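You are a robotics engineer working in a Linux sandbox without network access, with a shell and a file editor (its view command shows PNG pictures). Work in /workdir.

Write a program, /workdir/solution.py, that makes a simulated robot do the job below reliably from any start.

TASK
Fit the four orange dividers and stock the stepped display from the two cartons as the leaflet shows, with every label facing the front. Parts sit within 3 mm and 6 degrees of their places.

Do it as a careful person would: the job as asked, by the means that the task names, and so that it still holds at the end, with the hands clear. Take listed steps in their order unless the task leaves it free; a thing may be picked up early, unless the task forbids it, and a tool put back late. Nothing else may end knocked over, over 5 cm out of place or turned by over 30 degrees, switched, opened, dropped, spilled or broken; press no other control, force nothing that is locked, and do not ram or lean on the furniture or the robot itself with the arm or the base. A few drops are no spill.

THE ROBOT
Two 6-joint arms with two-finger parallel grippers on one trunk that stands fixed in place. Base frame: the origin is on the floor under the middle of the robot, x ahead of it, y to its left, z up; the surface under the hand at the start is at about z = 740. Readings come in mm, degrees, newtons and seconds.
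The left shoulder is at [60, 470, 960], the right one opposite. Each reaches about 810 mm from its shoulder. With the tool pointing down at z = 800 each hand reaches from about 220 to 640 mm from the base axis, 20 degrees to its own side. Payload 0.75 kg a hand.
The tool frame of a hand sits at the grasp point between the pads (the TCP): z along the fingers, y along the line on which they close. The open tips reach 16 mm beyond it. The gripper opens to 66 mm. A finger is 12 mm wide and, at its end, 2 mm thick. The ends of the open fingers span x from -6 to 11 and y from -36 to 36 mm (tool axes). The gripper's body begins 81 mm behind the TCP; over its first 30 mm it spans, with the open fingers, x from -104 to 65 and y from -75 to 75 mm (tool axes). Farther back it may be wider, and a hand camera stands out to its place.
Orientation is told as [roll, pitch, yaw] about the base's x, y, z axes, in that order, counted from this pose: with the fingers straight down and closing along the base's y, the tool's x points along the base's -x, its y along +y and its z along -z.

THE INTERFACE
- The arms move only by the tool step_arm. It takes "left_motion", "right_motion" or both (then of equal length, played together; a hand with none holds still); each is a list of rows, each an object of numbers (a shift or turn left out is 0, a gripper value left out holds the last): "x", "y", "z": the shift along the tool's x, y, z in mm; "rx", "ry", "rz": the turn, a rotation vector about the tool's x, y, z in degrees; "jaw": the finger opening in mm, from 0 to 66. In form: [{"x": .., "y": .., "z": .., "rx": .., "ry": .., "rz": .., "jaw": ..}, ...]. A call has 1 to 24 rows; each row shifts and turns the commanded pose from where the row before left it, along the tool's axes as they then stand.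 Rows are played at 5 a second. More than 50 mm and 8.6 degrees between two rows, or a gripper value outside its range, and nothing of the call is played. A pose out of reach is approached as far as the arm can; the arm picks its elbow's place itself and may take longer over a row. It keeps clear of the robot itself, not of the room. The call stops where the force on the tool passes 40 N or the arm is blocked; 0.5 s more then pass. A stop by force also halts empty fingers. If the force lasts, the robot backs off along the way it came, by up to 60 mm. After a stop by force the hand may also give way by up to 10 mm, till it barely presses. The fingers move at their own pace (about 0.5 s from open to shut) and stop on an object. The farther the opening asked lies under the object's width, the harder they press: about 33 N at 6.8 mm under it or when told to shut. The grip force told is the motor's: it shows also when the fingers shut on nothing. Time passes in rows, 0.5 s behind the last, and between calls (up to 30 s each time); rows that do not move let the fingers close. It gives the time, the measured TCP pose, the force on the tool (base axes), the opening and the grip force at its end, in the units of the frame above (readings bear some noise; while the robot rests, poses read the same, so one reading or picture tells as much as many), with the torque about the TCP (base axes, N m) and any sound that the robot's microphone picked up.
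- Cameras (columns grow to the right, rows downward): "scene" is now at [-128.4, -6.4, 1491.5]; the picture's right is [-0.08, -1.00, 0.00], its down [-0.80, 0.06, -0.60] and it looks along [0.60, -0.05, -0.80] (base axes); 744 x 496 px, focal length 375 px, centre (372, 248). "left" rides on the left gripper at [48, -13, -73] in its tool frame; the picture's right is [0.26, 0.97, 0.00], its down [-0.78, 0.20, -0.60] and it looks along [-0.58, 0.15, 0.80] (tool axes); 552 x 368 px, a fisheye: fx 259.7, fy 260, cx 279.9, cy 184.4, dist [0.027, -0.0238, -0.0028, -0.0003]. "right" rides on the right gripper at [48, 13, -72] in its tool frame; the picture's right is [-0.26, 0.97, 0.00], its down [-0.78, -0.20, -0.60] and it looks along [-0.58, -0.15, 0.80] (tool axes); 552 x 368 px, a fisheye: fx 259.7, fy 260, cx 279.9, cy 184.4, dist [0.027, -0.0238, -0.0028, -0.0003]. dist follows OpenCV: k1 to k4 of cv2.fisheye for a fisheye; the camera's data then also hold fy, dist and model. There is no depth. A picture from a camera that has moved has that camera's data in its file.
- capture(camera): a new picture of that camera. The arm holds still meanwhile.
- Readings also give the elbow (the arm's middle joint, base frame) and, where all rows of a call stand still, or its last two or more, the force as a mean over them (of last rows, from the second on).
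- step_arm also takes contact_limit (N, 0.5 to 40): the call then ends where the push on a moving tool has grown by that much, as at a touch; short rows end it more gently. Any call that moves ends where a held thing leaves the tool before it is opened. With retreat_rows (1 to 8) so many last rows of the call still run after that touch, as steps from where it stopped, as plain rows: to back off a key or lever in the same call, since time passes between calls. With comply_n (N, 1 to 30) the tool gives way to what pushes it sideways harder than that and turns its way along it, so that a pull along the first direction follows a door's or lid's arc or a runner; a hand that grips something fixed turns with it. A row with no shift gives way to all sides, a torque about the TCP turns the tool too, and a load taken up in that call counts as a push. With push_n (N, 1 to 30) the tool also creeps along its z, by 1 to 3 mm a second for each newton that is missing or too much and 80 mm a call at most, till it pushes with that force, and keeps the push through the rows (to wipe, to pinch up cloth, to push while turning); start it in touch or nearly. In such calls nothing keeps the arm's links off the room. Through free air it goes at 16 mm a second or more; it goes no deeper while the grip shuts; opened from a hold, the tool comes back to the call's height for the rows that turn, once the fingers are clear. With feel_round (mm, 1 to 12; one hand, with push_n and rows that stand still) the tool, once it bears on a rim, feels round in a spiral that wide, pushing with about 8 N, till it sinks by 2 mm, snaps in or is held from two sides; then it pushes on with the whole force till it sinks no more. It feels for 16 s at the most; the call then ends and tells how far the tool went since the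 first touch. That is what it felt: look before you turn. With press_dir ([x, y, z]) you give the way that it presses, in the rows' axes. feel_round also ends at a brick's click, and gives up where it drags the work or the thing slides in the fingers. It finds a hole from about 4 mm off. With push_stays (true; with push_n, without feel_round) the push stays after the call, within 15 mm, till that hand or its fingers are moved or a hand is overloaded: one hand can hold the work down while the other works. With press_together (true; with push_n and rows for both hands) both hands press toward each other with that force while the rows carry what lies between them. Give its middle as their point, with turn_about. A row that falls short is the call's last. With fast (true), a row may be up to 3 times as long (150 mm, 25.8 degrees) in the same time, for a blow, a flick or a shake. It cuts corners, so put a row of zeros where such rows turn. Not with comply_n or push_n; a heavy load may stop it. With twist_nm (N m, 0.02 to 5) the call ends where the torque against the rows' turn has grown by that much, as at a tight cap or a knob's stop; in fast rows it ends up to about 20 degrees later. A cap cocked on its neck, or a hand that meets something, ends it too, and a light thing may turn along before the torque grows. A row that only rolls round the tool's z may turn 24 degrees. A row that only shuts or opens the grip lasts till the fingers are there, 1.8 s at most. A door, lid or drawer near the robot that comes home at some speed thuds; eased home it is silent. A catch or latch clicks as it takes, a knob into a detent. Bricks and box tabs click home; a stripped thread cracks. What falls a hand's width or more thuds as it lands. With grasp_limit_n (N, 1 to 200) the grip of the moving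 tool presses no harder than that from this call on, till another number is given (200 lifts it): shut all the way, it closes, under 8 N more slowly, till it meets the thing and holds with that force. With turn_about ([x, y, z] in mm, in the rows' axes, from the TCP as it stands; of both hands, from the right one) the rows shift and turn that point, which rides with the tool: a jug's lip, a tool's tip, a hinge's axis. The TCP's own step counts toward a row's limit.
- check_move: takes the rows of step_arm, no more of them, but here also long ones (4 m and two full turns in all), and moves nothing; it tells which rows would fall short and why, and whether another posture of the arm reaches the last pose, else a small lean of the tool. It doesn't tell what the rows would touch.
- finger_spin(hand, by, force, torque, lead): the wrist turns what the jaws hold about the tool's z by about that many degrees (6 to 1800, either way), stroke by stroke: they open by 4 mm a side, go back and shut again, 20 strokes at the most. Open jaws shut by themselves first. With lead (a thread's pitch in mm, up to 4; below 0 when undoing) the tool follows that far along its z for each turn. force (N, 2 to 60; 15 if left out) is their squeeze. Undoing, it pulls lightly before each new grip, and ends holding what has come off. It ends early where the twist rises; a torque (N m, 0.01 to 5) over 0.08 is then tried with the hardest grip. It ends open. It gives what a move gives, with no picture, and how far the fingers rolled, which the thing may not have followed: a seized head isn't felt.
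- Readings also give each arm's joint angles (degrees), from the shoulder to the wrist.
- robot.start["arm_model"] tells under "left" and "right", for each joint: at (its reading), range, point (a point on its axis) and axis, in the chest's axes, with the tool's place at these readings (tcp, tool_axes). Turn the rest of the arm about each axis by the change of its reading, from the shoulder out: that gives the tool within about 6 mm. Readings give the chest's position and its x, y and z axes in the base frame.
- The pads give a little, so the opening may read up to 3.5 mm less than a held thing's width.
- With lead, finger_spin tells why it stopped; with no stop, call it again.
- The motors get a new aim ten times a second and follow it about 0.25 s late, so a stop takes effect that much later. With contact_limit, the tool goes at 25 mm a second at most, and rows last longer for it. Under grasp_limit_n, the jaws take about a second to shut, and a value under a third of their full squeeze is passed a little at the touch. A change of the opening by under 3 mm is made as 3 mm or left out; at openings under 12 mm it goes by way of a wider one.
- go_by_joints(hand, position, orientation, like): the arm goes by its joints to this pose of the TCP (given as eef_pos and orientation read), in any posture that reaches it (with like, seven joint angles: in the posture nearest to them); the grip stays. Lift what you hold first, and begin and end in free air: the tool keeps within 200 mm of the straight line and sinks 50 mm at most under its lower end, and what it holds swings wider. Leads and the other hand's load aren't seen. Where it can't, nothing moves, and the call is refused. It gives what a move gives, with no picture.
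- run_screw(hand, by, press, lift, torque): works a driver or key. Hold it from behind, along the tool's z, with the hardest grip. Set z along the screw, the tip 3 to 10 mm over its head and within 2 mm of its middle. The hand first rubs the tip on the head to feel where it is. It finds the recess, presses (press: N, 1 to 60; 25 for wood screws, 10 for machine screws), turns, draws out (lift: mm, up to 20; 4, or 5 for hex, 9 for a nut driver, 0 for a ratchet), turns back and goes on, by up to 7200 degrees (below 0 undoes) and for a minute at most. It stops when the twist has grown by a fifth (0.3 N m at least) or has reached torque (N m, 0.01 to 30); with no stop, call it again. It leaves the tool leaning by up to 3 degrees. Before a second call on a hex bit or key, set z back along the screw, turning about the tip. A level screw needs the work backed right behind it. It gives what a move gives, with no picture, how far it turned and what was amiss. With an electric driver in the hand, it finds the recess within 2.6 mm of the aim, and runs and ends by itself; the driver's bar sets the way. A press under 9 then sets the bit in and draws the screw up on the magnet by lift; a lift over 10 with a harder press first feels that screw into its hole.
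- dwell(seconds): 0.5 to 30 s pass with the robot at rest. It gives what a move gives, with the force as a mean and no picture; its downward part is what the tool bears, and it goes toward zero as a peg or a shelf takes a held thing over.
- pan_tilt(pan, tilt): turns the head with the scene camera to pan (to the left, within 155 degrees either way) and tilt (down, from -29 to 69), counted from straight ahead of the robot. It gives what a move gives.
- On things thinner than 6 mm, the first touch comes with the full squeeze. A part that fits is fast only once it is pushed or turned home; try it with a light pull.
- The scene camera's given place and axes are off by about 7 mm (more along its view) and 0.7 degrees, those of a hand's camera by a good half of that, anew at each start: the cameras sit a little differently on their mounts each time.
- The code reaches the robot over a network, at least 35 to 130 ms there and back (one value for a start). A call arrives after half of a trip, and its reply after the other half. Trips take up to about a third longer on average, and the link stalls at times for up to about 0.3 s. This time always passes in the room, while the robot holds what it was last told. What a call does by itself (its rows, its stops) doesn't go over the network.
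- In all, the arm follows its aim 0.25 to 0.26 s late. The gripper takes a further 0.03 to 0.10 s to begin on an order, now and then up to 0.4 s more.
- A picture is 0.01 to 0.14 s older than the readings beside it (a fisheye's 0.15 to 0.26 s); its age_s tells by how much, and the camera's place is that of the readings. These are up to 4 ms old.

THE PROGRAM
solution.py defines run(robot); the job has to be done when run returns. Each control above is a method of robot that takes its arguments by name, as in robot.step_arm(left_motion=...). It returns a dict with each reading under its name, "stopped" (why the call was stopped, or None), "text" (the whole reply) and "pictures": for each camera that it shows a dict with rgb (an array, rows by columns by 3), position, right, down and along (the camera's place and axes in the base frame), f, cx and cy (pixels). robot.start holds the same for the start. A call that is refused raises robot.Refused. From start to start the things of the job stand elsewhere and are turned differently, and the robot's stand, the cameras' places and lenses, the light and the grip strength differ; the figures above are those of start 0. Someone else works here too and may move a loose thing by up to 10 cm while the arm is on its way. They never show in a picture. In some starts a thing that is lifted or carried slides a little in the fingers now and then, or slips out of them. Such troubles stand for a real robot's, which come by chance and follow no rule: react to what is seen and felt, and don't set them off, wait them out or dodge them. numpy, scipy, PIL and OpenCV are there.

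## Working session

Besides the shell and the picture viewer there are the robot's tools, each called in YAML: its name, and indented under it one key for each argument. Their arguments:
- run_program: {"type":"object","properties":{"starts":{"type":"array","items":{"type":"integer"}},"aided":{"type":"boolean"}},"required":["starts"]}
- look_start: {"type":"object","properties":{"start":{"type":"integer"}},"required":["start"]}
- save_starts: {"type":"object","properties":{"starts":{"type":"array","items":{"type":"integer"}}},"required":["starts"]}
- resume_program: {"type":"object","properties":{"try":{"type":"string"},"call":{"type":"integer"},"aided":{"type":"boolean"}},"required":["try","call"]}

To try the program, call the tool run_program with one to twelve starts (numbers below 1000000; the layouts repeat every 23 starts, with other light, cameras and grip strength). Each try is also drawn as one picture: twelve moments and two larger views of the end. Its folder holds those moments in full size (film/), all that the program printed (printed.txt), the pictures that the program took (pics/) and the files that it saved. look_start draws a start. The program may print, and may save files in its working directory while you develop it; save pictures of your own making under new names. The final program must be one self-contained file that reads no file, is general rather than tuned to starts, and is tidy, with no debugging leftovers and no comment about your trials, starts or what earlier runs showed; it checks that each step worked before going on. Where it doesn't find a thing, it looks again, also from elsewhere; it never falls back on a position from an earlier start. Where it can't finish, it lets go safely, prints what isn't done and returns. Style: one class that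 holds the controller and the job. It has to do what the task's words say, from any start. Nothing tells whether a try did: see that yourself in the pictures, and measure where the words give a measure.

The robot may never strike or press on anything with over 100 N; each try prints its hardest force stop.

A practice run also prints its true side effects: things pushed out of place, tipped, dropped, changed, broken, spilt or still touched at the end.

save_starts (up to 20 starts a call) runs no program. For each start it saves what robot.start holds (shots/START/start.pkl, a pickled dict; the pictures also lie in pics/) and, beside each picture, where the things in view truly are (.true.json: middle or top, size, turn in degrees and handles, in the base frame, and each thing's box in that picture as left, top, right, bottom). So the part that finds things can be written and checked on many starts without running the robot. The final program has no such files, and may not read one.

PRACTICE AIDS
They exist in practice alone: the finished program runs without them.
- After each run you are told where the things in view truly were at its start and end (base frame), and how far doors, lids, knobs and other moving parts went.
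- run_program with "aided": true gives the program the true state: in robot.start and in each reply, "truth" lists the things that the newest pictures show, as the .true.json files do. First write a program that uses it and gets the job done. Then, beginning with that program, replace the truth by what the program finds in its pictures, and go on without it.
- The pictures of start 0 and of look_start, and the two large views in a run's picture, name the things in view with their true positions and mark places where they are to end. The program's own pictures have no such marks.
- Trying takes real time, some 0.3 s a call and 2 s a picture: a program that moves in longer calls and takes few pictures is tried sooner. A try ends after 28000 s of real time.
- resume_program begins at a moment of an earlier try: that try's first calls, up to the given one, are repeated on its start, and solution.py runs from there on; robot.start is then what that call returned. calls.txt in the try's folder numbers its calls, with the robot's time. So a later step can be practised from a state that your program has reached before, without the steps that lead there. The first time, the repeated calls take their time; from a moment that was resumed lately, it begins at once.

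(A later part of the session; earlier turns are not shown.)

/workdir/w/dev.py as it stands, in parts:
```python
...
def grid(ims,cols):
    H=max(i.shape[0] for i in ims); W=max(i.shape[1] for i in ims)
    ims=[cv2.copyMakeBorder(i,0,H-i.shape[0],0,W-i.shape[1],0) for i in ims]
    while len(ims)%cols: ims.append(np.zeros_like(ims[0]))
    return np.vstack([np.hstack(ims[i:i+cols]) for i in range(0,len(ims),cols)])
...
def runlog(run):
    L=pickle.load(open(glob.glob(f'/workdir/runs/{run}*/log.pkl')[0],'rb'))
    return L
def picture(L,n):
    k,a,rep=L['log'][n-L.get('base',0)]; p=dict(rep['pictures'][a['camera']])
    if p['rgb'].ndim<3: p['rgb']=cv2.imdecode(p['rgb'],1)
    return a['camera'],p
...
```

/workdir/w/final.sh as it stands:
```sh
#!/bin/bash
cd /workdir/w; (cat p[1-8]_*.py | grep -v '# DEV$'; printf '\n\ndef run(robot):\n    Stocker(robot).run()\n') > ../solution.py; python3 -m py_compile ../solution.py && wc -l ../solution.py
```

run_program:
  starts: [1152,1153,1154,1157,1161,1162,1164,1166,1168,1169,1170,1171]

```text
start 1152: the program ran to its end; ended at 1496 s after 664 calls; force stops 0; side effects: none; picture: runs/056_start1152/film.png
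truly, at the start (base frame, mm): shelf divider middle [433.0, 83.0, 772.0], turned -69.0 degrees; shelf divider middle [451.0, 36.0, 772.0], turned -69.0 degrees; shelf divider middle [469.0, -10.0, 772.0], turned -69.0 degrees; shelf divider middle [487.0, -57.0, 772.0], turned -69.0 degrees; baby talc bottle middle [592.0, 411.0, 828.0], turned -33.0 degrees; baby talc bottle middle [627.0, 322.0, 828.0], turned -118.0 degrees; body spray can middle [675.0, -457.0, 808.0], turned -62.0 degrees; body spray can middle [627.0, -533.0, 808.0], turned -167.0 degrees; blue gel bottle middle [555.0, -488.0, 812.0], turned -52.0 degrees; mint toothpaste box middle [525.0, 336.0, 761.0], turned -64.0 degrees; mint toothpaste box middle [455.0, 308.0, 761.0], turned -73.0 degrees; cotton swab tub middle [603.0, -412.0, 787.0], turned 173.0 degrees; cotton swab tub middle [483.0, -443.0, 787.0], turned -82.0 degrees; school glue bottle middle [531.0, -367.0, 798.0], turned -177.0 degrees; divider rest middle [460.0, 13.0, 752.0], turned -69.0 degrees; shallow carton middle [534.0, 339.0, 757.0], turned -68.0 degrees
truly, at the end (base frame, mm): shelf divider middle [699.0, -177.0, 810.0], turned -90.0 degrees; shelf divider middle [611.0, -177.0, 776.0], turned -90.0 degrees; shelf divider middle [611.0, -18.0, 776.0], turned -90.0 degrees; shelf divider middle [699.0, -17.0, 810.0], turned -90.0 degrees; baby talc bottle middle [700.0, 30.0, 870.0], turned -89.0 degrees; baby talc bottle middle [698.0, 118.0, 870.0], turned -90.0 degrees; body spray can middle [699.0, -135.0, 850.0], turned -89.0 degrees; body spray can middle [699.0, -59.0, 850.0], turned -90.0 degrees; blue gel bottle middle [700.0, -222.0, 854.0], turned -92.0 degrees; mint toothpaste box middle [612.0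, 73.0, 769.0], turned -90.0 degrees; mint toothpaste box middle [611.0, 74.0, 802.0], turned -91.0 degrees; cotton swab tub middle [613.0, -59.0, 795.0], turned -90.0 degrees; cotton swab tub middle [611.0, -135.0, 795.0], turned -91.0 degrees; school glue bottle middle [611.0, -223.0, 806.0], turned -90.0 degrees; shallow carton middle [580.0, -450.0, 757.0], turned -122.0 degrees; shallow carton middle [534.0, 339.0, 757.0], turned -68.0 degrees
calls 664 time 1871
 legs 20

start 1153: the program ran to its end; ended at 1584 s after 710 calls; force stops 0; side effects: none; picture: runs/056_start1153/film.png
truly, at the start (base frame, mm): shelf divider middle [388.0, -100.0, 772.0], turned -77.0 degrees; shelf divider middle [399.0, -149.0, 772.0], turned -77.0 degrees; shelf divider middle [411.0, -198.0, 772.0], turned -77.0 degrees; shelf divider middle [423.0, -246.0, 772.0], turned -77.0 degrees; baby talc bottle middle [564.0, 376.0, 828.0], turned -34.0 degrees; baby talc bottle middle [599.0, 287.0, 828.0], turned -119.0 degrees; body spray can middle [652.0, -447.0, 808.0], turned -24.0 degrees; body spray can middle [661.0, -537.0, 808.0], turned -129.0 degrees; blue gel bottle middle [577.0, -546.0, 812.0], turned -14.0 degrees; mint toothpaste box middle [497.0, 301.0, 761.0], turned -65.0 degrees; mint toothpaste box middle [427.0, 274.0, 761.0], turned -74.0 degrees; cotton swab tub middle [567.0, -456.0, 787.0], turned -149.0 degrees; cotton swab tub middle [492.0, -555.0, 787.0], turned -44.0 degrees; school glue bottle middle [483.0, -465.0, 798.0], turned -139.0 degrees; divider rest middle [405.0, -173.0, 752.0], turned -77.0 degrees; shallow carton middle [506.0, 305.0, 757.0], turned -69.0 degrees
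truly, at the end (base frame, mm): shelf divider middle [649.0, -68.0, 810.0], turned -90.0 degrees; shelf divider middle [649.0, -227.0, 810.0], turned -90.0 degrees; shelf divider middle [561.0, -68.0, 776.0], turned -90.0 degrees; shelf divider middle [561.0, -227.0, 776.0], turned -90.0 degrees; baby talc bottle middle [649.0, 68.0, 870.0], turned -90.0 degrees; baby talc bottle middle [649.0, -21.0, 870.0], turned -90.0 degrees; body spray can middle [650.0, -110.0, 850.0], turned -90.0 degrees; body spray can middle [647.0, -185.0, 850.0], turned -89.0 degrees; blue gel bottle middle [648.0, -273.0, 854.0], turned -91.0 degrees; mint toothpaste box middle [561.0, 23.0, 769.0], turned -90.0 degrees; mint toothpaste box middle [561.0, 24.0, 802.0], turned -91.0 degrees; cotton swab tub middle [562.0, -110.0, 795.0], turned -90.0 degrees; cotton swab tub middle [561.0, -184.0, 795.0], turned -90.0 degrees; school glue bottle middle [561.0, -271.0, 806.0], turned -89.0 degrees; shallow carton middle [572.0, -501.0, 757.0], turned -84.0 degrees
calls 710 time 1939
 legs 24

start 1154: the program ran to its end; ended at 1480 s after 626 calls; force stops 0; side effects: none; picture: runs/056_start1154/film.png
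truly, at the start (base frame, mm): shelf divider middle [443.0, -68.0, 772.0], turned -100.0 degrees; shelf divider middle [434.0, -118.0, 772.0], turned -100.0 degrees; shelf divider middle [425.0, -167.0, 772.0], turned -100.0 degrees; shelf divider middle [416.0, -216.0, 772.0], turned -100.0 degrees; baby talc bottle middle [753.0, 388.0, 828.0], turned -42.0 degrees; baby talc bottle middle [775.0, 296.0, 828.0], turned -127.0 degrees; body spray can middle [605.0, -384.0, 808.0], turned -21.0 degrees; body spray can middle [618.0, -473.0, 808.0], turned -126.0 degrees; blue gel bottle middle [534.0, -486.0, 812.0], turned -11.0 degrees; mint toothpaste box middle [676.0, 324.0, 761.0], turned -73.0 degrees; mint toothpaste box middle [603.0, 306.0, 761.0], turned -82.0 degrees; cotton swab tub middle [521.0, -397.0, 787.0], turned -146.0 degrees; cotton swab tub middle [450.0, -499.0, 787.0], turned -41.0 degrees; school glue bottle middle [437.0, -410.0, 798.0], turned -136.0 degrees; divider rest middle [430.0, -142.0, 752.0], turned -100.0 degrees
truly, at the end (base frame, mm): shelf divider middle [649.0, -18.0, 810.0], turned -90.0 degrees; shelf divider middle [649.0, -177.0, 810.0], turned -90.0 degrees; shelf divider middle [561.0, -18.0, 776.0], turned -90.0 degrees; shelf divider middle [561.0, -177.0, 776.0], turned -90.0 degrees; baby talc bottle middle [649.0, 29.0, 870.0], turned -90.0 degrees; baby talc bottle middle [650.0, 118.0, 870.0], turned -90.0 degrees; body spray can middle [649.0, -135.0, 850.0], turned -90.0 degrees; body spray can middle [648.0, -59.0, 850.0], turned -91.0 degrees; blue gel bottle middle [648.0, -222.0, 854.0], turned -91.0 degrees; mint toothpaste box middle [562.0, 73.0, 769.0], turned -90.0 degrees; mint toothpaste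 box middle [561.0, 75.0, 802.0], turned -91.0 degrees; cotton swab tub middle [560.0, -60.0, 795.0], turned -89.0 degrees; cotton swab tub middle [561.0, -135.0, 795.0], turned -90.0 degrees; school glue bottle middle [561.0, -222.0, 806.0], turned -90.0 degrees; shallow carton middle [528.0, -441.0, 757.0], turned -81.0 degrees
calls 626 time 1784
 legs 19

start 1157: the program ran to its end; ended at 1314 s after 569 calls; force stops 0; side effects: none; picture: runs/056_start1157/film.png
truly, at the start (base frame, mm): shelf divider middle [436.0, 34.0, 772.0], turned -88.0 degrees; shelf divider middle [438.0, -16.0, 772.0], turned -88.0 degrees; shelf divider middle [440.0, -66.0, 772.0], turned -88.0 degrees; shelf divider middle [441.0, -116.0, 772.0], turned -88.0 degrees; baby talc bottle middle [749.0, 438.0, 828.0], turned -48.0 degrees; baby talc bottle middle [762.0, 344.0, 828.0], turned -133.0 degrees; body spray can middle [634.0, -344.0, 808.0], turned -44.0 degrees; body spray can middle [613.0, -432.0, 808.0], turned -149.0 degrees; blue gel bottle middle [530.0, -411.0, 812.0], turned -34.0 degrees; mint toothpaste box middle [666.0, 382.0, 761.0], turned -79.0 degrees; mint toothpaste box middle [591.0, 372.0, 761.0], turned -88.0 degrees; cotton swab tub middle [552.0, -324.0, 787.0], turned -169.0 degrees; cotton swab tub middle [448.0, -391.0, 787.0], turned -64.0 degrees; school glue bottle middle [469.0, -304.0, 798.0], turned -159.0 degrees; divider rest middle [439.0, -41.0, 752.0], turned -88.0 degrees; shallow carton middle [541.0, -368.0, 757.0], turned -104.0 degrees
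truly, at the end (base frame, mm): shelf divider middle [561.0, 32.0, 776.0], turned -90.0 degrees; shelf divider middle [649.0, 32.0, 810.0], turned -90.0 degrees; shelf divider middle [649.0, -127.0, 810.0], turned -90.0 degrees; shelf divider middle [560.0, -127.0, 776.0], turned -90.0 degrees; baby talc bottle middle [649.0, 79.0, 870.0], turned -90.0 degrees; baby talc bottle middle [649.0, 168.0, 870.0], turned -90.0 degrees; body spray can middle [648.0, -85.0, 850.0], turned -89.0 degrees; body spray can middle [650.0, -11.0, 850.0], turned -88.0 degrees; blue gel bottle middle [649.0, -172.0, 854.0], turned -91.0 degrees; mint toothpaste box middle [560.0, 124.0, 769.0], turned -90.0 degrees; mint toothpaste box middle [561.0, 125.0, 802.0], turned -90.0 degrees; cotton swab tub middle [561.0, -9.0, 795.0], turned -89.0 degrees; cotton swab tub middle [560.0, -85.0, 795.0], turned -90.0 degrees; school glue bottle middle [561.0, -171.0, 806.0], turned -91.0 degrees; shallow carton middle [541.0, -367.0, 757.0], turned -104.0 degrees
calls 569 time 1677
 legs 17

start 1161: the program ran to its end; ended at 1567 s after 681 calls; force stops 0; side effects: none; picture: runs/056_start1161/film.png
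truly, at the start (base frame, mm): shelf divider middle [429.0, -8.0, 772.0], turned -84.0 degrees; shelf divider middle [435.0, -58.0, 772.0], turned -84.0 degrees; shelf divider middle [440.0, -108.0, 772.0], turned -84.0 degrees; shelf divider middle [446.0, -157.0, 772.0], turned -84.0 degrees; baby talc bottle middle [608.0, 476.0, 828.0], turned -75.0 degrees; baby talc bottle middle [576.0, 386.0, 828.0], turned -160.0 degrees; body spray can middle [703.0, -295.0, 808.0], turned -23.0 degrees; body spray can middle [714.0, -385.0, 808.0], turned -128.0 degrees; blue gel bottle middle [629.0, -395.0, 812.0], turned -13.0 degrees; mint toothpaste box middle [508.0, 464.0, 761.0], turned -106.0 degrees; mint toothpaste box middle [438.0, 489.0, 761.0], turned -115.0 degrees; cotton swab tub middle [618.0, -306.0, 787.0], turned -148.0 degrees; cotton swab tub middle [545.0, -405.0, 787.0], turned -43.0 degrees; school glue bottle middle [534.0, -316.0, 798.0], turned -138.0 degrees; divider rest middle [437.0, -83.0, 752.0], turned -84.0 degrees; shallow carton middle [624.0, -350.0, 757.0], turned -83.0 degrees
truly, at the end (base frame, mm): shelf divider middle [561.0, 82.0, 776.0], turned -90.0 degrees; shelf divider middle [649.0, 82.0, 810.0], turned -90.0 degrees; shelf divider middle [649.0, -77.0, 810.0], turned -90.0 degrees; shelf divider middle [561.0, -77.0, 776.0], turned -90.0 degrees; baby talc bottle middle [648.0, 218.0, 870.0], turned -89.0 degrees; baby talc bottle middle [648.0, 129.0, 870.0], turned -90.0 degrees; body spray can middle [648.0, 41.0, 850.0], turned -90.0 degrees; body spray can middle [649.0, -35.0, 850.0], turned -90.0 degrees; blue gel bottle middle [648.0, -121.0, 854.0], turned -91.0 degrees; mint toothpaste box middle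 [561.0, 174.0, 769.0], turned -90.0 degrees; mint toothpaste box middle [561.0, 174.0, 802.0], turned -90.0 degrees; cotton swab tub middle [560.0, -35.0, 795.0], turned -90.0 degrees; cotton swab tub middle [560.0, 41.0, 795.0], turned -91.0 degrees; school glue bottle middle [561.0, -121.0, 806.0], turned -89.0 degrees; shallow carton middle [518.0, 461.0, 757.0], turned -110.0 degrees
Looking again: the toothpaste cannot be brought to its place.
calls 681 time 1975
 legs 19

start 1162: the program ran to its end; ended at 1586 s after 701 calls; force stops 0; side effects: none; picture: runs/056_start1162/film.png
truly, at the start (base frame, mm): shelf divider middle [425.0, -33.0, 772.0], turned -111.0 degrees; shelf divider middle [407.0, -80.0, 772.0], turned -111.0 degrees; shelf divider middle [389.0, -127.0, 772.0], turned -111.0 degrees; shelf divider middle [372.0, -173.0, 772.0], turned -111.0 degrees; baby talc bottle middle [682.0, 371.0, 828.0], turned -46.0 degrees; baby talc bottle middle [697.0, 278.0, 828.0], turned -131.0 degrees; body spray can middle [611.0, -382.0, 808.0], turned -40.0 degrees; body spray can middle [596.0, -471.0, 808.0], turned -145.0 degrees; blue gel bottle middle [512.0, -456.0, 812.0], turned -30.0 degrees; mint toothpaste box middle [600.0, 312.0, 761.0], turned -77.0 degrees; mint toothpaste box middle [526.0, 300.0, 761.0], turned -86.0 degrees; cotton swab tub middle [527.0, -368.0, 787.0], turned -165.0 degrees; cotton swab tub middle [428.0, -442.0, 787.0], turned -60.0 degrees; school glue bottle middle [443.0, -353.0, 798.0], turned -155.0 degrees; divider rest middle [398.0, -103.0, 752.0], turned -111.0 degrees; shallow carton middle [519.0, -412.0, 757.0], turned -100.0 degrees
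truly, at the end (base frame, mm): shelf divider middle [561.0, -18.0, 776.0], turned -90.0 degrees; shelf divider middle [649.0, -177.0, 810.0], turned -90.0 degrees; shelf divider middle [561.0, -178.0, 776.0], turned -90.0 degrees; shelf divider middle [649.0, -17.0, 810.0], turned -90.0 degrees; baby talc bottle middle [651.0, 29.0, 870.0], turned -91.0 degrees; baby talc bottle middle [647.0, 118.0, 870.0], turned -89.0 degrees; body spray can middle [649.0, -136.0, 850.0], turned -89.0 degrees; body spray can middle [649.0, -59.0, 850.0], turned -88.0 degrees; blue gel bottle middle [649.0, -221.0, 854.0], turned -91.0 degrees; mint toothpaste box middle [561.0, 72.0, 769.0], turned -90.0 degrees; mint toothpaste box middle [562.0, 74.0, 802.0], turned -90.0 degrees; cotton swab tub middle [561.0, -59.0, 795.0], turned -90.0 degrees; cotton swab tub middle [561.0, -135.0, 795.0], turned -90.0 degrees; school glue bottle middle [563.0, -221.0, 806.0], turned -89.0 degrees; shallow carton middle [519.0, -412.0, 757.0], turned -100.0 degrees
Looking again: the right arm stopped in row 6 (right hand): the held thing left the tool.
calls 701 time 1934
 legs 22

start 1164: the program ran to its end; ended at 1317 s after 573 calls; force stops 0; side effects: none; picture: runs/056_start1164/film.png
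truly, at the start (base frame, mm): shelf divider middle [427.0, 140.0, 772.0], turned -108.0 degrees; shelf divider middle [412.0, 93.0, 772.0], turned -108.0 degrees; shelf divider middle [397.0, 45.0, 772.0], turned -108.0 degrees; shelf divider middle [381.0, -3.0, 772.0], turned -108.0 degrees; baby talc bottle middle [743.0, 372.0, 828.0], turned -72.0 degrees; baby talc bottle middle [716.0, 281.0, 828.0], turned -157.0 degrees; body spray can middle [727.0, -384.0, 808.0], turned -39.0 degrees; body spray can middle [714.0, -473.0, 808.0], turned -144.0 degrees; blue gel bottle middle [630.0, -460.0, 812.0], turned -29.0 degrees; mint toothpaste box middle [644.0, 355.0, 761.0], turned -103.0 degrees; mint toothpaste box middle [572.0, 377.0, 761.0], turned -112.0 degrees; cotton swab tub middle [643.0, -371.0, 787.0], turned -164.0 degrees; cotton swab tub middle [546.0, -448.0, 787.0], turned -59.0 degrees; school glue bottle middle [559.0, -359.0, 798.0], turned -154.0 degrees; divider rest middle [404.0, 69.0, 752.0], turned -108.0 degrees
truly, at the end (base frame, mm): shelf divider middle [561.0, 32.0, 776.0], turned -90.0 degrees; shelf divider middle [649.0, 31.0, 810.0], turned -90.0 degrees; shelf divider middle [561.0, -127.0, 776.0], turned -90.0 degrees; shelf divider middle [649.0, -127.0, 810.0], turned -90.0 degrees; baby talc bottle middle [649.0, 79.0, 870.0], turned -91.0 degrees; baby talc bottle middle [649.0, 167.0, 870.0], turned -91.0 degrees; body spray can middle [649.0, -85.0, 850.0], turned -90.0 degrees; body spray can middle [649.0, -10.0, 850.0], turned -90.0 degrees; blue gel bottle middle [649.0, -171.0, 854.0], turned -91.0 degrees; mint toothpaste box middle [562.0, 123.0, 769.0], turned -90.0 degrees; mint toothpaste box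 middle [561.0, 125.0, 802.0], turned -90.0 degrees; cotton swab tub middle [560.0, -11.0, 795.0], turned -89.0 degrees; cotton swab tub middle [562.0, -86.0, 795.0], turned -87.0 degrees; school glue bottle middle [560.0, -172.0, 806.0], turned -90.0 degrees
calls 573 time 1643
 legs 16

start 1166: the program ran to its end; ended at 1506 s after 684 calls; force stops 0; side effects: none; picture: runs/056_start1166/film.png
truly, at the start (base frame, mm): shelf divider middle [364.0, 127.0, 772.0], turned -61.0 degrees; shelf divider middle [388.0, 83.0, 772.0], turned -61.0 degrees; shelf divider middle [413.0, 40.0, 772.0], turned -61.0 degrees; shelf divider middle [437.0, -4.0, 772.0], turned -61.0 degrees; baby talc bottle middle [740.0, 545.0, 828.0], turned -48.0 degrees; baby talc bottle middle [752.0, 451.0, 828.0], turned -133.0 degrees; body spray can middle [639.0, -255.0, 808.0], turned -37.0 degrees; body spray can middle [628.0, -344.0, 808.0], turned -142.0 degrees; blue gel bottle middle [544.0, -334.0, 812.0], turned -27.0 degrees; mint toothpaste box middle [657.0, 489.0, 761.0], turned -79.0 degrees; mint toothpaste box middle [582.0, 479.0, 761.0], turned -88.0 degrees; cotton swab tub middle [555.0, -245.0, 787.0], turned -162.0 degrees; cotton swab tub middle [460.0, -324.0, 787.0], turned -57.0 degrees; school glue bottle middle [470.0, -235.0, 798.0], turned -152.0 degrees; divider rest middle [401.0, 62.0, 752.0], turned -61.0 degrees
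truly, at the end (base frame, mm): shelf divider middle [561.0, 132.0, 776.0], turned -90.0 degrees; shelf divider middle [649.0, 132.0, 810.0], turned -90.0 degrees; shelf divider middle [561.0, -27.0, 776.0], turned -90.0 degrees; baby talc bottle middle [648.0, 268.0, 870.0], turned -90.0 degrees; baby talc bottle middle [649.0, 179.0, 870.0], turned -90.0 degrees; body spray can middle [649.0, 90.0, 850.0], turned -91.0 degrees; body spray can middle [649.0, 14.0, 850.0], turned -93.0 degrees; blue gel bottle middle [650.0, -72.0, 854.0], turned -91.0 degrees; mint toothpaste box middle [560.0, 223.0, 769.0], turned -91.0 degrees; mint toothpaste box middle [560.0, 224.0, 802.0], turned -90.0 degrees; cotton swab tub middle [561.0, 15.0, 795.0], turned -90.0 degrees; cotton swab tub middle [560.0, 90.0, 795.0], turned -90.0 degrees; school glue bottle middle [561.0, -72.0, 806.0], turned -90.0 degrees
calls 684 time 1890
 legs 21

start 1168: the program ran to its end; ended at 1432 s after 652 calls; force stops 0; side effects: none; picture: runs/056_start1168/film.png
truly, at the start (base frame, mm): shelf divider middle [430.0, 124.0, 772.0], turned -111.0 degrees; shelf divider middle [412.0, 78.0, 772.0], turned -111.0 degrees; shelf divider middle [394.0, 31.0, 772.0], turned -111.0 degrees; shelf divider middle [376.0, -15.0, 772.0], turned -111.0 degrees; baby talc bottle middle [613.0, 539.0, 828.0], turned -28.0 degrees; baby talc bottle middle [656.0, 454.0, 828.0], turned -113.0 degrees; body spray can middle [643.0, -304.0, 808.0], turned -31.0 degrees; body spray can middle [641.0, -394.0, 808.0], turned -136.0 degrees; blue gel bottle middle [556.0, -392.0, 812.0], turned -21.0 degrees; mint toothpaste box middle [553.0, 458.0, 761.0], turned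 -59.0 degrees; mint toothpaste box middle [486.0, 424.0, 761.0], turned -68.0 degrees; cotton swab tub middle [558.0, -302.0, 787.0], turned -156.0 degrees; cotton swab tub middle [471.0, -390.0, 787.0], turned -51.0 degrees; school glue bottle middle [473.0, -300.0, 798.0], turned -146.0 degrees; divider rest middle [403.0, 54.0, 752.0], turned -111.0 degrees; shallow carton middle [557.0, -347.0, 757.0], turned -91.0 degrees
truly, at the end (base frame, mm): shelf divider middle [561.0, 82.0, 776.0], turned -90.0 degrees; shelf divider middle [649.0, 82.0, 810.0], turned -90.0 degrees; shelf divider middle [561.0, -77.0, 776.0], turned -90.0 degrees; shelf divider middle [649.0, -77.0, 810.0], turned -90.0 degrees; baby talc bottle middle [649.0, 219.0, 870.0], turned -90.0 degrees; baby talc bottle middle [649.0, 130.0, 870.0], turned -90.0 degrees; body spray can middle [649.0, 40.0, 850.0], turned -91.0 degrees; body spray can middle [649.0, -35.0, 850.0], turned -91.0 degrees; blue gel bottle middle [649.0, -122.0, 854.0], turned -91.0 degrees; mint toothpaste box middle [562.0, 173.0, 769.0], turned -90.0 degrees; mint toothpaste box middle [561.0, 175.0, 802.0], turned -90.0 degrees; cotton swab tub middle [562.0, -35.0, 795.0], turned -89.0 degrees; cotton swab tub middle [561.0, 41.0, 795.0], turned -91.0 degrees; school glue bottle middle [561.0, -121.0, 806.0], turned -90.0 degrees; shallow carton middle [563.0, 463.0, 757.0], turned -63.0 degrees
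calls 652 time 1733
 legs 19

start 1169: the program ran to its end; ended at 1719 s after 747 calls; force stops 0; side effects: none; picture: runs/056_start1169/film.png
truly, at the start (base frame, mm): shelf divider middle [391.0, 61.0, 772.0], turned -88.0 degrees; shelf divider middle [393.0, 11.0, 772.0], turned -88.0 degrees; shelf divider middle [394.0, -39.0, 772.0], turned -88.0 degrees; shelf divider middle [396.0, -89.0, 772.0], turned -88.0 degrees; baby talc bottle middle [725.0, 381.0, 828.0], turned -69.0 degrees; baby talc bottle middle [703.0, 289.0, 828.0], turned -154.0 degrees; body spray can middle [676.0, -371.0, 808.0], turned -49.0 degrees; body spray can middle [647.0, -457.0, 808.0], turned -154.0 degrees; blue gel bottle middle [567.0, -430.0, 812.0], turned -39.0 degrees; mint toothpaste box middle [627.0, 359.0, 761.0], turned -100.0 degrees; mint toothpaste box middle [554.0, 377.0, 761.0], turned -109.0 degrees; cotton swab tub middle [595.0, -344.0, 787.0], turned -174.0 degrees; cotton swab tub middle [486.0, -402.0, 787.0], turned -69.0 degrees; school glue bottle middle [515.0, -317.0, 798.0], turned -164.0 degrees; divider rest middle [393.0, -14.0, 752.0], turned -88.0 degrees
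truly, at the end (base frame, mm): shelf divider middle [561.0, 32.0, 776.0], turned -90.0 degrees; shelf divider middle [649.0, -127.0, 810.0], turned -90.0 degrees; shelf divider middle [649.0, 31.0, 810.0], turned -90.0 degrees; shelf divider middle [561.0, -127.0, 776.0], turned -90.0 degrees; baby talc bottle middle [650.0, 78.0, 870.0], turned -90.0 degrees; baby talc bottle middle [649.0, 168.0, 870.0], turned -89.0 degrees; body spray can middle [649.0, -84.0, 850.0], turned -89.0 degrees; body spray can middle [649.0, -9.0, 850.0], turned -89.0 degrees; blue gel bottle middle [650.0, -171.0, 854.0], turned -92.0 degrees; mint toothpaste box middle [561.0, 123.0, 769.0], turned -90.0 degrees; mint toothpaste box middle [561.0, 123.0, 802.0], turned -91.0 degrees; cotton swab tub middle [560.0, -10.0, 795.0], turned -90.0 degrees; cotton swab tub middle [561.0, -86.0, 795.0], turned -91.0 degrees; school glue bottle middle [560.0, -171.0, 806.0], turned -91.0 degrees; shallow carton middle [581.0, -387.0, 757.0], turned -109.0 degrees
Looking again: the right arm stopped in row 6 (right hand): the held thing left the tool.
calls 747 time 2031
 legs 24

start 1170: the program ran to its end; ended at 1503 s after 710 calls; force stops 0; side effects: none; picture: runs/056_start1170/film.png
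truly, at the start (base frame, mm): shelf divider middle [374.0, -44.0, 772.0], turned -61.0 degrees; shelf divider middle [398.0, -88.0, 772.0], turned -61.0 degrees; shelf divider middle [422.0, -132.0, 772.0], turned -61.0 degrees; shelf divider middle [447.0, -175.0, 772.0], turned -61.0 degrees; baby talc bottle middle [571.0, 377.0, 828.0], turned -24.0 degrees; baby talc bottle middle [619.0, 295.0, 828.0], turned -109.0 degrees; body spray can middle [662.0, -433.0, 808.0], turned -23.0 degrees; body spray can middle [673.0, -522.0, 808.0], turned -128.0 degrees; blue gel bottle middle [588.0, -532.0, 812.0], turned -13.0 degrees; mint toothpaste box middle [516.0, 292.0, 761.0], turned -55.0 degrees; mint toothpaste box middle [452.0, 254.0, 761.0], turned -64.0 degrees; cotton swab tub middle [578.0, -442.0, 787.0], turned -148.0 degrees; cotton swab tub middle [504.0, -542.0, 787.0], turned -43.0 degrees; school glue bottle middle [494.0, -452.0, 798.0], turned -138.0 degrees; divider rest middle [410.0, -110.0, 752.0], turned -61.0 degrees; shallow carton middle [583.0, -487.0, 757.0], turned -83.0 degrees
truly, at the end (base frame, mm): shelf divider middle [649.0, -68.0, 810.0], turned -90.0 degrees; shelf divider middle [648.0, -227.0, 810.0], turned -90.0 degrees; shelf divider middle [561.0, -68.0, 776.0], turned -90.0 degrees; shelf divider middle [561.0, -227.0, 776.0], turned -90.0 degrees; baby talc bottle middle [650.0, 68.0, 870.0], turned -90.0 degrees; baby talc bottle middle [650.0, -21.0, 870.0], turned -90.0 degrees; body spray can middle [650.0, -110.0, 850.0], turned -90.0 degrees; body spray can middle [648.0, -184.0, 850.0], turned -89.0 degrees; blue gel bottle middle [649.0, -272.0, 854.0], turned -92.0 degrees; mint toothpaste box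 middle [561.0, 24.0, 769.0], turned -90.0 degrees; mint toothpaste box middle [561.0, 25.0, 802.0], turned -90.0 degrees; cotton swab tub middle [560.0, -109.0, 795.0], turned -88.0 degrees; cotton swab tub middle [561.0, -185.0, 795.0], turned -90.0 degrees; school glue bottle middle [561.0, -272.0, 806.0], turned -89.0 degrees; shallow carton middle [583.0, -487.0, 757.0], turned -83.0 degrees
calls 710 time 1855
 legs 23

start 1171: the program ran to its end; ended at 1479 s after 665 calls; force stops 0; side effects: none; picture: runs/056_start1171/film.png
truly, at the start (base frame, mm): shelf divider middle [450.0, 27.0, 772.0], turned -89.0 degrees; shelf divider middle [451.0, -23.0, 772.0], turned -89.0 degrees; shelf divider middle [452.0, -73.0, 772.0], turned -89.0 degrees; shelf divider middle [453.0, -123.0, 772.0], turned -89.0 degrees; baby talc bottle middle [765.0, 461.0, 828.0], turned -69.0 degrees; baby talc bottle middle [741.0, 369.0, 828.0], turned -154.0 degrees; body spray can middle [681.0, -361.0, 808.0], turned -57.0 degrees; body spray can middle [640.0, -442.0, 808.0], turned -162.0 degrees; blue gel bottle middle [565.0, -403.0, 812.0], turned -47.0 degrees; mint toothpaste box middle [666.0, 439.0, 761.0], turned -100.0 degrees; mint toothpaste box middle [594.0, 458.0, 761.0], turned -109.0 degrees; cotton swab tub middle [605.0, -323.0, 787.0], turned 178.0 degrees; cotton swab tub middle [489.0, -365.0, 787.0], turned -77.0 degrees; school glue bottle middle [529.0, -284.0, 798.0], turned -172.0 degrees; divider rest middle [452.0, -48.0, 752.0], turned -89.0 degrees
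truly, at the end (base frame, mm): shelf divider middle [561.0, 82.0, 776.0], turned -90.0 degrees; shelf divider middle [649.0, 81.0, 810.0], turned -90.0 degrees; shelf divider middle [649.0, -77.0, 810.0], turned -90.0 degrees; shelf divider middle [561.0, -77.0, 776.0], turned -90.0 degrees; baby talc bottle middle [648.0, 129.0, 870.0], turned -89.0 degrees; baby talc bottle middle [649.0, 218.0, 870.0], turned -90.0 degrees; body spray can middle [649.0, 40.0, 850.0], turned -91.0 degrees; body spray can middle [650.0, -34.0, 850.0], turned -88.0 degrees; blue gel bottle middle [649.0, -122.0, 854.0], turned -91.0 degrees; mint toothpaste box middle [561.0, 173.0, 769.0], turned -91.0 degrees; mint toothpaste box middle [562.0, 175.0, 802.0], turned -90.0 degrees; cotton swab tub middle [560.0, 41.0, 795.0], turned -90.0 degrees; cotton swab tub middle [561.0, -35.0, 795.0], turned -90.0 degrees; school glue bottle middle [561.0, -121.0, 806.0], turned -91.0 degrees
calls 665 time 1852
 legs 21
```

```bash
cd /workdir/runs; for r in 1161 1162 1169; do echo == $r; grep -n -B9 -A7 'Looking again' 056_start$r/trace.txt | cut -c1-210; done; echo; grep 'look divider' 056_start1166/trace.txt | tail -4 | cut -c1-170; cd ../w; export OMP_NUM_THREADS=1; python3 - <<'E'
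from dev import *
L=runlog('056_start1166'); ns=[l['n'] for l in L['looks'] if l['kind']=='look'][-15:-11]
cv2.imwrite('a.png',grid([picture(L,n)[1]['rgb'][::-1,::-1,::-1].copy() for n in ns],2))
E
```

```text
== 1161
222-     hop [-0.6  1.6 -2.7] [0.2 0.2 0.4]
223-   #462 held jaw 41.8 m 0.71 l 0.98 moved [-0.4  0.1  0.   1.1  0.6  0.1] lean 1.6 
224-     hop [-1.2  1.5 -1.4] [0.2 0.2 0.4]
225-     hop [-0.3 -1.1 -0.5] [-0.3 -0.1 -0.2]
226-   #465 held jaw 41.8 m 0.71 l 0.98 moved [ 0.2  0.   0.   0.2 -0.  -0.1] lean 0.9 
227-     hop [-0.4 -0.9 -0.4] [-0.3 -0.1 -0.2]
228-   #470 look toothpaste True m 0.90 l 0.94  OFF [-0.3  0.4 -0.5 -0.1]
229-   #473 look toothpaste False m 0.68 l 0.64  
230-   #476 look toothpaste True m 0.74 l 0.96  
231:Looking again: the toothpaste cannot be brought to its place.
232-#479 survey box [512. 462. 742.] box [ 621. -355.  742.] toot [432. 489. 746.] tub [ 612. -303.  746.] tub [ 538. -403.  746.] glue [ 527. -313.  746.] box [434. -82. 742.]
233-   #496 look toothpaste True m 0.74 l 0.94  
234-#496 leg toothpaste left pitch 0 az 10 [ 0.  0. 28.] to [350. 150. 742.] False 3.6 t 1487
235-   #498 look toothpaste True m 0.76 l 0.95  
236-     reach [-0.1 -0.6  0.2]
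237-   #502 held jaw 39.2 first moved [-0.  -0.4  0.3  1.2 -0.  -0.1] lean 1.2 
238-     lift 0 -1
== 1162
249-     hop [-0.1 -0.7  0.3] [-0.   0.1  0.2]
250-   #522 look tub True m 0.60 l 0.81  OFF [ 0.   0.4 -0.3 -0.2]
251-   #526 look tub True m 0.68 l 0.87  
252-#526 leg tub right pitch 24 az 51 [-1.83 -2.18 85.39] to [ 572. -131.  751.] True 0.2 t 1474
253-   #529 look tub True m 0.77 l 0.75  
254-     reach [-0.1 -0.8  0.3]
255-   #533 held jaw 54.1 first moved [ 0.   0.1  0.  -0.   0.   0. ] lean 0.1 
256-     lift 0 1
257-     stop stopped in row 6 (right hand): the held thing left the tool; the commanded pose is now the measured one 105.6
258:Looking again: the right arm stopped in row 6 (right hand): the held thing left the tool.
259-#539 survey box [ 533. -409.  740.] box [618. 317. 740.] tub [ 446. -440.  744.] glue [ 458. -351.  744.] box [414. -98. 740.]
260-   #556 look tub True m 0.69 l 0.87  
261-#556 leg tub right pitch 24 az 31 [-2.47 -1.42 85.39] to [ 572. -131.  751.] True 0.2 t 1561
262-   #559 look tub True m 0.74 l 0.81  
263-     reach [ 0.4  0.6 -0.3]
264-   #563 held jaw 53.8 first moved [-0.1  0.   0.  -0.1 -0.   0. ] lean 0.2 
265-     lift 0 0
== 1169
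317-   #623 held jaw 53.8 m 0.61 l 0.78 moved [ 0.1  0.1  0.   0.2 -0.1  0.3] lean 0.3 
318-     hop [-0.4  0.8  1. ] [ 0.   0.1 -0.2]
319-   #628 look tub True m 0.65 l 0.78  OFF [-0.3 -1.  -0.3 -1.1]
320-   #631 look glue True m 0.56 l 0.84  
321-#631 leg glue right pitch 24 az 9 [-4.41 -0.78 96.05] to [ 564. -174.  752.] True 0.2 t 1744
322-   #633 look glue True m 0.50 l 0.91  
323-     reach [-0.1 -0.1  0.3]
324-   #637 held jaw 16.8 first moved [-0.   0.2 -0.  -0.  -0.   0. ] lean 0.1 
325-     stop stopped in row 6 (right hand): the held thing left the tool; the commanded pose is now the measured one 84.8
326:Looking again: the right arm stopped in row 6 (right hand): the held thing left the tool.
327-#641 survey box [ 580. -392.  741.] box [645. 349. 741.] glue [ 514. -317.  745.] box [398. -16. 741.]
328-   #657 look glue True m 0.59 l 0.67  
329-#657 leg glue right pitch 24 az -1 [-4.47  0.   96.05] to [ 564. -174.  752.] True 0.2 t 1834
330-   #661 look glue True m 0.50 l 0.91  
331-     reach [ 0.4 -0.9 -0.3]
332-   #665 held jaw 16.7 first moved [-0.1  0.  -0.   0.4 -0.  -0.2] lean 0.5 
333-     lift 0 0

   #638 look divider True m 0.59 l 0.00  OFF [ 0.3 -0.2 -0.2  0. ]
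   #642 look divider True m 0.66 l 0.00  OFF [ 0.  -0.2 -0.  -0.2]
   #646 look divider True m 0.60 l 0.00  OFF [-0.3  0.2 -0.3  0. ]
   #650 look divider True m 0.71 l 0.00  OFF [ 0.1  0.1 -0.5 -0.2]
```

View /workdir/w/a.png

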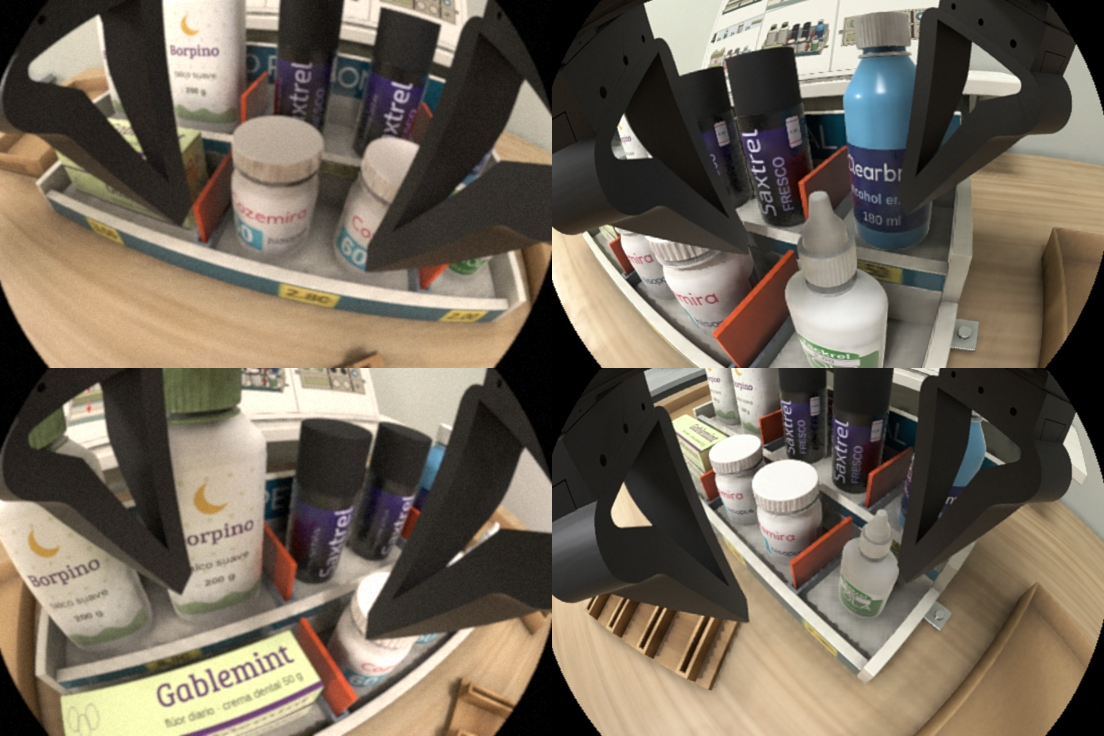

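```bash
cd /workdir/w; ./final.sh; cmp ../solution.py bak56/solution.py && echo same; grep -n 'trace\|DEV\|pickle\|open(\|truth\|TODO' ../solution.py | cut -c1-120; grep -c '.\{121,\}' ../solution.py; python3 -m pyflakes ../solution.py 2>&1 | head; grep -n '^class \|^def run' ../solution.py; grep -n '#' ../solution.py | grep -v -- '-----' | cut -c1-150
```

```text
2145 ../solution.py
same
0
python3.13: No module named pyflakes
23:class Record:
30:class Trouble(Exception):
1195:class Stocker:
2144:def run(robot):
213:# Display frame: the middle of its front bottom edge, x into its depth, y to the left.
214:# Each tier is given by the x of its middle and the z of its floor.
261:# The part of the rest that is round the foot of a divider.
263:# The table, the leaflet's shelf, the leaflet, and the shelf's light and deep shadow.
269:# The robot's own base.
288:# Where the cameras ride in the tool frames, near enough to choose viewpoints.
312:# The labels one below the other, a pixel to each of their points, as a WebP picture.
365:# The price sticker that tells the can's front from its back, and the piece of the cap above it.
806:# For each colour the logs of red over green, blue over green and green, less the table's; then their spreads.
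981:# Weight (N) and its centre for the link behind each joint.
1171:# The leaflet's steps in their order: what goes where, in the display's frame.
1183:# What is calibrated: the display's x, y, z and heading, and for each arm its joints' offsets,
1184:# their give under load and the camera's seat on the hand.
1188:# Views for the calibration: ahead of and beside the display's origin, height, azimuth inward, pitch.
1191:# Views for the survey: x, y to the arm's side, height, azimuth outward, pitch.
1203:        # Till the display is found, the arms keep clear of the table's middle.
```

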